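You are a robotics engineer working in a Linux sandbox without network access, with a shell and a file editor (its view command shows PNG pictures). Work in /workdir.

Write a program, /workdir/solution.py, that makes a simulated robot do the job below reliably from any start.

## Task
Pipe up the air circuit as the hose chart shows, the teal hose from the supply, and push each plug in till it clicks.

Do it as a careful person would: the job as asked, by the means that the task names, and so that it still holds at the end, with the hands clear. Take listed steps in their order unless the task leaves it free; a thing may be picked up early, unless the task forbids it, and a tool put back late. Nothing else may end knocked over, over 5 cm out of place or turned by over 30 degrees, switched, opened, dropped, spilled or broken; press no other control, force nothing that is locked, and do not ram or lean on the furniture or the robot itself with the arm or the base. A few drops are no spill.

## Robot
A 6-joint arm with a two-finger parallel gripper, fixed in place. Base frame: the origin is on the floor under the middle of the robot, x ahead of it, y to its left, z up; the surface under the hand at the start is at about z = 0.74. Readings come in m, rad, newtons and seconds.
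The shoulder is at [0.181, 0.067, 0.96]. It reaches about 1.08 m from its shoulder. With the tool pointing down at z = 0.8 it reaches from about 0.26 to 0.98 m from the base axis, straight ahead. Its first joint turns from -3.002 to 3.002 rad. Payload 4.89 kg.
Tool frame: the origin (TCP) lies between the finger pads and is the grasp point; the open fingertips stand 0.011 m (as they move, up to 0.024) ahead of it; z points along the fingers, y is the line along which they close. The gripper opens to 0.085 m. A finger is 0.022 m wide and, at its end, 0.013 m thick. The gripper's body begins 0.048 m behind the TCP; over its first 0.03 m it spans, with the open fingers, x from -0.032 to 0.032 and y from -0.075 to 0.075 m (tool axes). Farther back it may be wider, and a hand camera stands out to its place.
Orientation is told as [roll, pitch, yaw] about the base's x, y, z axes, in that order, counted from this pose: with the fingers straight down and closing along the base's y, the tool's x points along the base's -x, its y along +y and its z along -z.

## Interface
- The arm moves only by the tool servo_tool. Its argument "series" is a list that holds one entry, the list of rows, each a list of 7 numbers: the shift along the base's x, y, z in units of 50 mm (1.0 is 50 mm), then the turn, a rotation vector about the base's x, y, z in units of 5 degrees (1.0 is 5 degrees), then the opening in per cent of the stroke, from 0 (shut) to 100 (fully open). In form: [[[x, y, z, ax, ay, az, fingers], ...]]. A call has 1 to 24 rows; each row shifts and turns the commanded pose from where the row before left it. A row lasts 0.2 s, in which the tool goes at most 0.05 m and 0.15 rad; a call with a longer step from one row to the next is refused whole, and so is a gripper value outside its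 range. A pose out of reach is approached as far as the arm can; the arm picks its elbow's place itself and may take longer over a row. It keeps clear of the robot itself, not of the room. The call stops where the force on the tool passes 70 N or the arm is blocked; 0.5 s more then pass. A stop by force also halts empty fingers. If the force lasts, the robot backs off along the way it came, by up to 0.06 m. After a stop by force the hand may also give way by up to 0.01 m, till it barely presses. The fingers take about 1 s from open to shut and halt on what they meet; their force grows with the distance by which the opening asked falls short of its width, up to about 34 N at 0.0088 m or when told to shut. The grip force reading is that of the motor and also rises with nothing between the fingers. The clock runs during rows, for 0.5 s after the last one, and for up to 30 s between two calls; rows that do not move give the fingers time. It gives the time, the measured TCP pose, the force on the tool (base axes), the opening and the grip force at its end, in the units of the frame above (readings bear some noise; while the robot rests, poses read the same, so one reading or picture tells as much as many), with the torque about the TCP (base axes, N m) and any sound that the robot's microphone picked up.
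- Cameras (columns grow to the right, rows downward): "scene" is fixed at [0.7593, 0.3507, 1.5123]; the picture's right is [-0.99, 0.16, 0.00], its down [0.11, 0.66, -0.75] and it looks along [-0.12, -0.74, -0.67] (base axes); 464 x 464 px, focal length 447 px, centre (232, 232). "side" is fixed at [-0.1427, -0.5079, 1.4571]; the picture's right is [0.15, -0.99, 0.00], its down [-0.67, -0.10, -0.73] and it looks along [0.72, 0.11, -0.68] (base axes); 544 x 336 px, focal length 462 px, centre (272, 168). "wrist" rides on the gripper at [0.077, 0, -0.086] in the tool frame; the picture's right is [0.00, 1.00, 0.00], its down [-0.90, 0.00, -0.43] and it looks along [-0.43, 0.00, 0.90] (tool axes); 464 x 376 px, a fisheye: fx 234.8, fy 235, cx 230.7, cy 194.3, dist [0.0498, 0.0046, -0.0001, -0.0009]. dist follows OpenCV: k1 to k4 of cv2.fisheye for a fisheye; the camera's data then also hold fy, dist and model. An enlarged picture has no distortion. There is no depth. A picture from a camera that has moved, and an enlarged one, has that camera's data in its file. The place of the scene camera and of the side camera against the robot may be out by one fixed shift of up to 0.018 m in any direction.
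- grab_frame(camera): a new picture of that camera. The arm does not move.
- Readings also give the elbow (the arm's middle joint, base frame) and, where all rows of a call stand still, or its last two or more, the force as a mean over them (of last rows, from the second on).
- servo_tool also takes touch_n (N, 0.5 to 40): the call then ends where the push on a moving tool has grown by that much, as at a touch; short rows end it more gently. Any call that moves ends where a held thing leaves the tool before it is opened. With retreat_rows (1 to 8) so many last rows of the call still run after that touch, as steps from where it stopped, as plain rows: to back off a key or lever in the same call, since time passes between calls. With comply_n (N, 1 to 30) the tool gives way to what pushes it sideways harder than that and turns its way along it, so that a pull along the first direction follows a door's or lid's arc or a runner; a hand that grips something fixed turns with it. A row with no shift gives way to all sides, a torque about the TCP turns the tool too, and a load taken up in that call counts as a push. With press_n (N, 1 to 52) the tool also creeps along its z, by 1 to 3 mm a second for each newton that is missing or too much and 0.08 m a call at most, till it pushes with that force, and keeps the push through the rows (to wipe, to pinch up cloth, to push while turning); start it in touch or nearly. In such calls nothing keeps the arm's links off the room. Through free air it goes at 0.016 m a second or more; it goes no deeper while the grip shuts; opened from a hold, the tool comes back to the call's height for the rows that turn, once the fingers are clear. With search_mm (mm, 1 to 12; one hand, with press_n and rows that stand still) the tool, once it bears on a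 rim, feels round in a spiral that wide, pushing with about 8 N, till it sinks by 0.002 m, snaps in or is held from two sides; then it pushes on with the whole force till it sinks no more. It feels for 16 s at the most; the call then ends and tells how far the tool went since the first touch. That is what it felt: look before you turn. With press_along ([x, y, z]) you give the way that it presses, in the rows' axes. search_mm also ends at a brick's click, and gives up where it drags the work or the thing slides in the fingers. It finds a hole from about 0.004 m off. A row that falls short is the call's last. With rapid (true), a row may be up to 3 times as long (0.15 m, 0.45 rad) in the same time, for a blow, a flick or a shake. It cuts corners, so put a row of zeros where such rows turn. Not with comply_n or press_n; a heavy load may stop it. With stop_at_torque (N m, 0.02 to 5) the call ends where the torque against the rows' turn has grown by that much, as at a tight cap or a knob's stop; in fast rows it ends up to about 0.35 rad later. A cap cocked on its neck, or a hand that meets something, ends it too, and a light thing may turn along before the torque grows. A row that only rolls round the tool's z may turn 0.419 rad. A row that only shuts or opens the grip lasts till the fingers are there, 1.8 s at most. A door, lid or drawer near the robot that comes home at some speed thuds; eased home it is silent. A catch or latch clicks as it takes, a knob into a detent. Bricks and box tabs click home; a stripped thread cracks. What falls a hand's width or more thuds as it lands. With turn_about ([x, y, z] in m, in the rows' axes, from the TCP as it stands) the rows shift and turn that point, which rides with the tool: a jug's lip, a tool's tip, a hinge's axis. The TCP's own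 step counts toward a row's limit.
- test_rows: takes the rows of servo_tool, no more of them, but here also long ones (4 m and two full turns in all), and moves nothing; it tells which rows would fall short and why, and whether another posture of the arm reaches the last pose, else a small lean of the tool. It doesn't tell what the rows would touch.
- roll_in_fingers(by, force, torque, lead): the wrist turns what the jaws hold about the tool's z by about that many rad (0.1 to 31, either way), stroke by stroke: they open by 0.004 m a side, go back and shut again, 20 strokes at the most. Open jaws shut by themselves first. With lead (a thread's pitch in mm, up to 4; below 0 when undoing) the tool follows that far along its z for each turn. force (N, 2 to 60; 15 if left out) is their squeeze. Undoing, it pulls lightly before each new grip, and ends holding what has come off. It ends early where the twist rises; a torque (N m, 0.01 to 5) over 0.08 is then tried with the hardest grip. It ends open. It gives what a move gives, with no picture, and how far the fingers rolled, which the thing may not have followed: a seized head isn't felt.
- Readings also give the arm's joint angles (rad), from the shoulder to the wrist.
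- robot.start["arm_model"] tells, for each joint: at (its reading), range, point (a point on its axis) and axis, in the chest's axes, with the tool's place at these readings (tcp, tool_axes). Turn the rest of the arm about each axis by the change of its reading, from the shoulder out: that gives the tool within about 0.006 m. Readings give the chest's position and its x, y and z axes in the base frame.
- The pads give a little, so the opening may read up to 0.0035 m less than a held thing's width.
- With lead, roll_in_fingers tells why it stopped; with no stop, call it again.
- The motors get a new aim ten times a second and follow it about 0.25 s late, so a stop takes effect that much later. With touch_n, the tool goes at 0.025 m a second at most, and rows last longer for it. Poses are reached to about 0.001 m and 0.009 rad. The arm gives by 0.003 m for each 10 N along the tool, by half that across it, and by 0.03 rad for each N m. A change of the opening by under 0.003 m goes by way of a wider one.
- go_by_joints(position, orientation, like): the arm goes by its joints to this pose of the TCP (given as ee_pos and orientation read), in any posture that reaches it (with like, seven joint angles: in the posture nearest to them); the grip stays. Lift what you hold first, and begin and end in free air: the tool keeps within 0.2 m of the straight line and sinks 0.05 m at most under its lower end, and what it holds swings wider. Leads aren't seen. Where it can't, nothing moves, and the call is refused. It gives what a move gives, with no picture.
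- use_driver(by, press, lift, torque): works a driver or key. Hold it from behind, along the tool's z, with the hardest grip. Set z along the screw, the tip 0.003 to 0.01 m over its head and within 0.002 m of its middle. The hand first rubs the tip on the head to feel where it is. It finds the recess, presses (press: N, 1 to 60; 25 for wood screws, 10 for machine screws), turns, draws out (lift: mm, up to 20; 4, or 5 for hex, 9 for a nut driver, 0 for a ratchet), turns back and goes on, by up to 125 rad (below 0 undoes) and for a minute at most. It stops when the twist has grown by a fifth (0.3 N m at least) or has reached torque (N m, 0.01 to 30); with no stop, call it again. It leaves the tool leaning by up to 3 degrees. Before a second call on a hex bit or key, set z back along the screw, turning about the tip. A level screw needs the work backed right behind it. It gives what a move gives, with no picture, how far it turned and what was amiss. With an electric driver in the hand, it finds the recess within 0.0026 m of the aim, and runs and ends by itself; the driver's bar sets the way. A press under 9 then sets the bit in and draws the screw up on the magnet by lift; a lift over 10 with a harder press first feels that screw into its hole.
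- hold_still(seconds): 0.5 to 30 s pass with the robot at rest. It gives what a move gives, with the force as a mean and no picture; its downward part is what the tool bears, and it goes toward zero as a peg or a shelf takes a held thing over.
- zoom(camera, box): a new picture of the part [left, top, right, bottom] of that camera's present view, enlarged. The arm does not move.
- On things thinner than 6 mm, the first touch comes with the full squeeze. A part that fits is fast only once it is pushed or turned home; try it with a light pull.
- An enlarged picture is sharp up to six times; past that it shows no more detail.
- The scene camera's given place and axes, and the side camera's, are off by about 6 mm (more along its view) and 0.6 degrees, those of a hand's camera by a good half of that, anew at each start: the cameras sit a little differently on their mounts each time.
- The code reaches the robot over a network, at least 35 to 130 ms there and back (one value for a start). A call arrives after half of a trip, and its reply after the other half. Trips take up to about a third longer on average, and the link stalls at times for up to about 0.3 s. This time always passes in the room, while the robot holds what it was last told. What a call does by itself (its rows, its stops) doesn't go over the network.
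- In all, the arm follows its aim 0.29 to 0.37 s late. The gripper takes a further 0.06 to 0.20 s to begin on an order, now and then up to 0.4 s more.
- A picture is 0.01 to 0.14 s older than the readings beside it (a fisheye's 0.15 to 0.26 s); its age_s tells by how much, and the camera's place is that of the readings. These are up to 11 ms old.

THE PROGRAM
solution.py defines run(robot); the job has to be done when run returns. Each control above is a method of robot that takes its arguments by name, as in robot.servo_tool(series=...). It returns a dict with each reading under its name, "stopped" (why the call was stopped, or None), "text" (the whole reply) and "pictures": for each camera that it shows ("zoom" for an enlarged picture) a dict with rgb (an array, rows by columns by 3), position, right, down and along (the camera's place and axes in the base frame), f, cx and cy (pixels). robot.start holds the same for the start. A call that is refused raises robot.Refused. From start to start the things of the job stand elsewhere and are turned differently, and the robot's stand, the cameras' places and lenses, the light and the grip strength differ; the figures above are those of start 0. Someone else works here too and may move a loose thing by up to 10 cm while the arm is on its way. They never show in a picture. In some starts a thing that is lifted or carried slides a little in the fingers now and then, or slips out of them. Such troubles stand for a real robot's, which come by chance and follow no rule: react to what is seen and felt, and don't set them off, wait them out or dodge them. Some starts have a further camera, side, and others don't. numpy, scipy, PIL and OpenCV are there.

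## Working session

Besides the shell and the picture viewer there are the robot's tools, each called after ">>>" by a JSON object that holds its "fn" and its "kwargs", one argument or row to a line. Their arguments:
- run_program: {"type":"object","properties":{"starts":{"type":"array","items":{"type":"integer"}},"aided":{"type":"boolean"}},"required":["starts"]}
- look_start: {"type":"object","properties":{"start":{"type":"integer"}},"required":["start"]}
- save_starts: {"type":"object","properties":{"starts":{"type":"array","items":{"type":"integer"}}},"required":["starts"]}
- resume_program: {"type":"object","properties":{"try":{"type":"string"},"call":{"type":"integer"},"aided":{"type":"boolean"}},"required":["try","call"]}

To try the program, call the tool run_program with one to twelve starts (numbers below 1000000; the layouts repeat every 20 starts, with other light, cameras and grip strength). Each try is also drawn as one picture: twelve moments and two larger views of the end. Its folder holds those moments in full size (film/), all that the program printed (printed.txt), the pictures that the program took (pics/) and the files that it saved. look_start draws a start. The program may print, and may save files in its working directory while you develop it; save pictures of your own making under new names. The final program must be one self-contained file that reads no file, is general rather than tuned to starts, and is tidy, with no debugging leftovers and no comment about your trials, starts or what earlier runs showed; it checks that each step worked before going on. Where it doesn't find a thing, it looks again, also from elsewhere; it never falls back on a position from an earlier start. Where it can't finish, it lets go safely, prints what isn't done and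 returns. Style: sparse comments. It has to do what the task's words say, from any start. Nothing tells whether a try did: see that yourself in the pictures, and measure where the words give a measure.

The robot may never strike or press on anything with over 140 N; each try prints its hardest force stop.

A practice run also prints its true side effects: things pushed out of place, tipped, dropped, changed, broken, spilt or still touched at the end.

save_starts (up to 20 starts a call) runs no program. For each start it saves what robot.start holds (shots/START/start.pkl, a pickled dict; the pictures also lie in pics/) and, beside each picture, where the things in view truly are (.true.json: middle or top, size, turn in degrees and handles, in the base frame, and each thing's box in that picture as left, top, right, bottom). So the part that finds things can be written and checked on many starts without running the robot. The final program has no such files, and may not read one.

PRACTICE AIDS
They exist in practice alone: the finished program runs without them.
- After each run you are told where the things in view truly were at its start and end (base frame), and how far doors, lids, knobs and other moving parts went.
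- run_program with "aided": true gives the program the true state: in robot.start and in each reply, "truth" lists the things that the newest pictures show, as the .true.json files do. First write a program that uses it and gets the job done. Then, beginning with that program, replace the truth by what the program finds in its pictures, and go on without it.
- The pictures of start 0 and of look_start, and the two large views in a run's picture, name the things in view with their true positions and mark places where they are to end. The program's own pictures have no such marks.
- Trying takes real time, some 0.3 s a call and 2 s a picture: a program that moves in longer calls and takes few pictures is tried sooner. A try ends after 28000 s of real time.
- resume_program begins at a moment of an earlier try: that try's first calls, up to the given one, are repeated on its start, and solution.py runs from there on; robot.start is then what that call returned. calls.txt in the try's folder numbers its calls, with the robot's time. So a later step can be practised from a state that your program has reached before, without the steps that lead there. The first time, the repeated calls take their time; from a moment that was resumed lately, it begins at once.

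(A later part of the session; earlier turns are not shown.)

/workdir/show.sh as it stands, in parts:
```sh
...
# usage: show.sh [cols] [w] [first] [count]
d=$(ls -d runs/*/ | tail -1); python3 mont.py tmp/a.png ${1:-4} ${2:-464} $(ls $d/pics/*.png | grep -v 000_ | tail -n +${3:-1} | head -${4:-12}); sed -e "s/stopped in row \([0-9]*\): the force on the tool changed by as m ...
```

View /workdir/runs/033_start217/film.png

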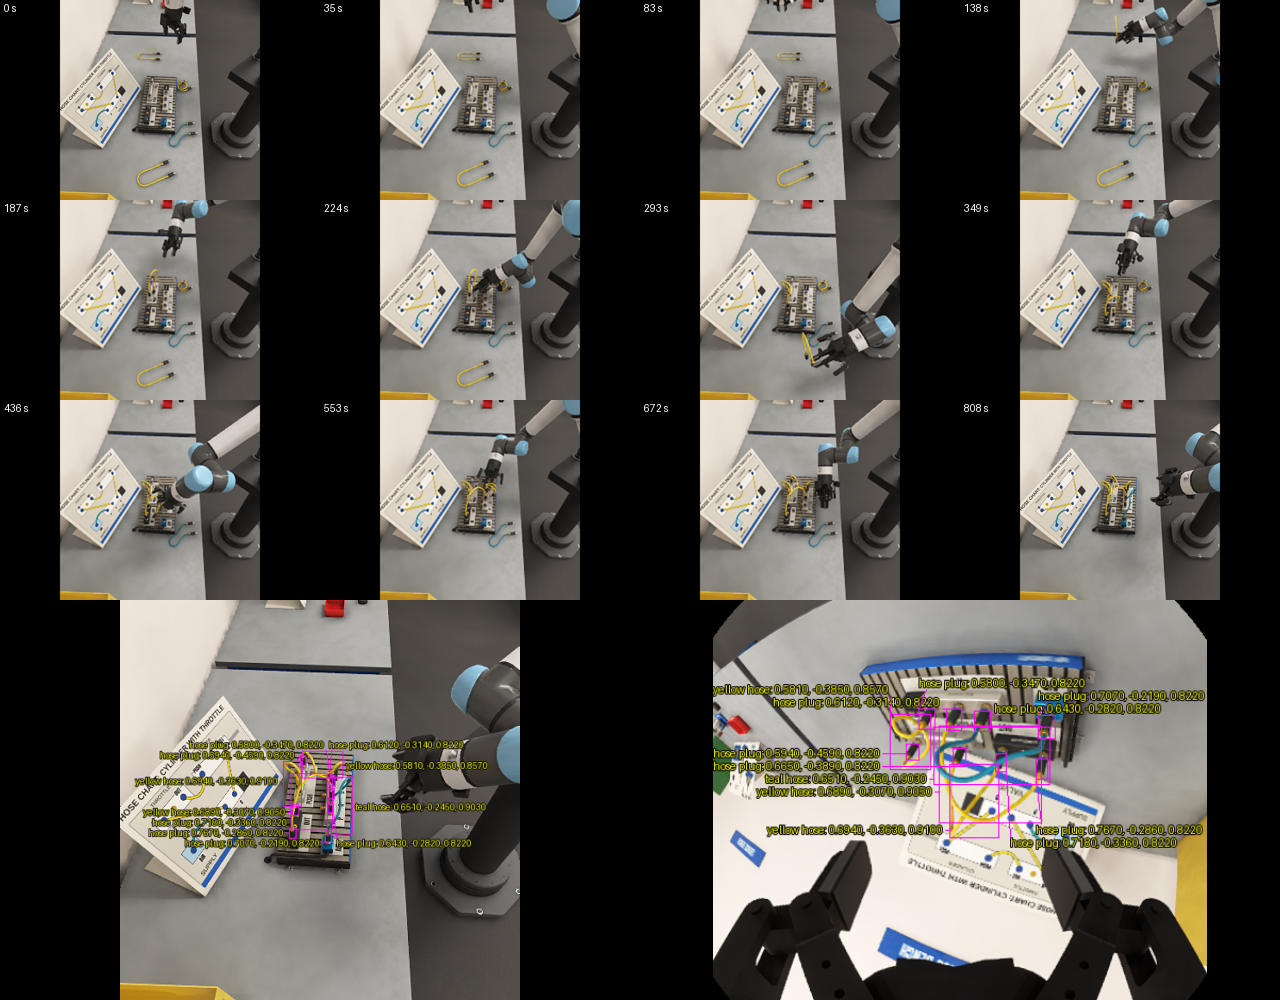

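View /workdir/runs/033_start111/film.png

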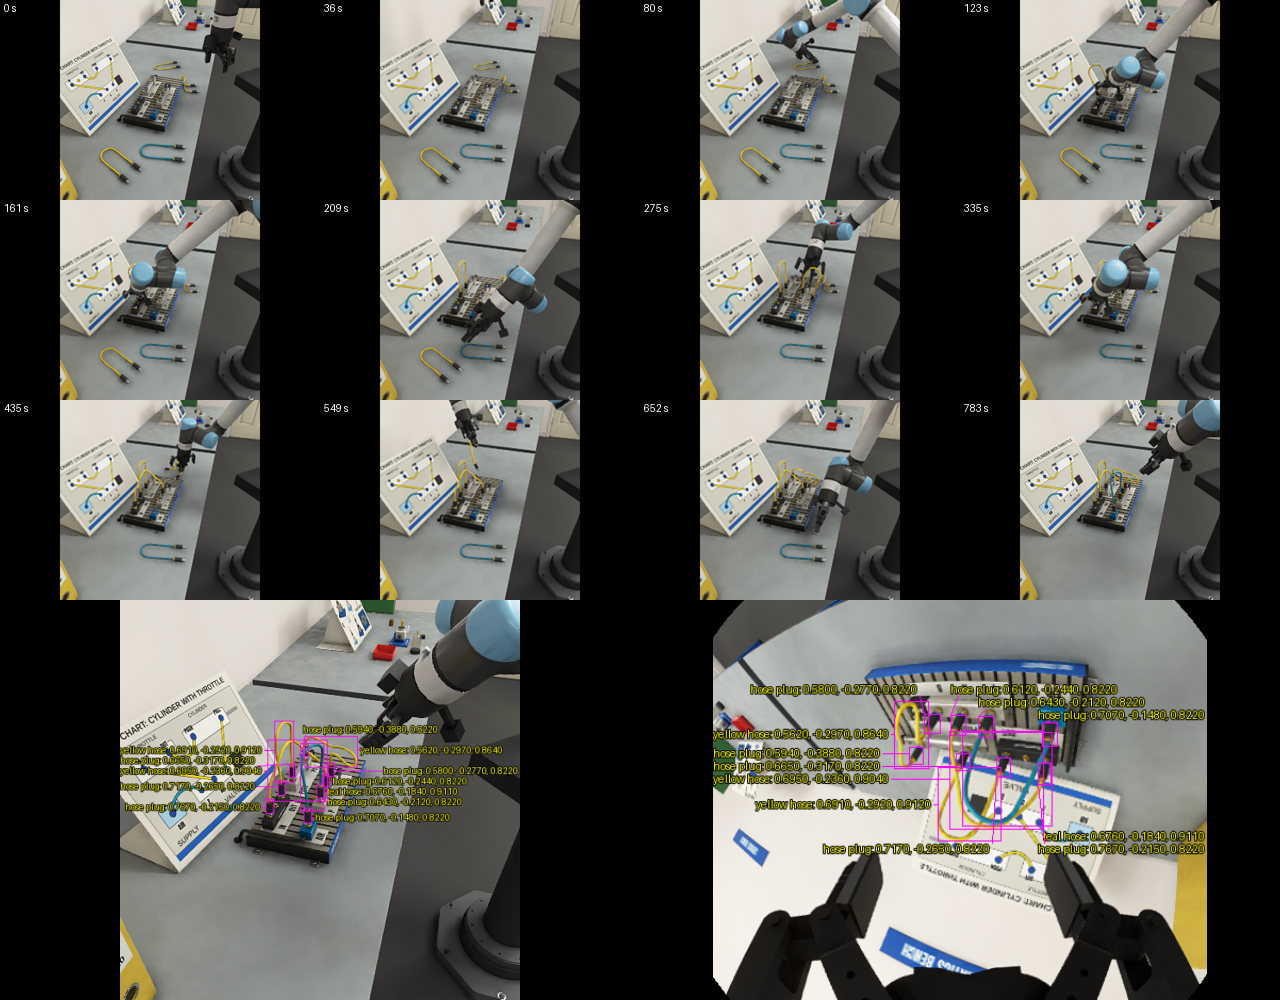

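```bash
cd /workdir && cmp solution.py runs/033_start116/solution.py && echo same && grep -H Setback runs/033_*/printed.txt | sed 's#runs/033_##; s#/printed.txt##'
```

```text
same
start106:Setback: the fingers met something on their way in
start106:Setback: no free way for the hand
start106:Setback: no free way for the hand
start109:Setback: the move was cut short (out of reach)
start116:Setback: the fingers do not hold a plug
start116:Setback: the move was cut short (stopped in row 10: the held thing left the tool)
start217:Setback: the move was cut short (out of reach)
start217:Setback: the fingers do not hold a plug
```

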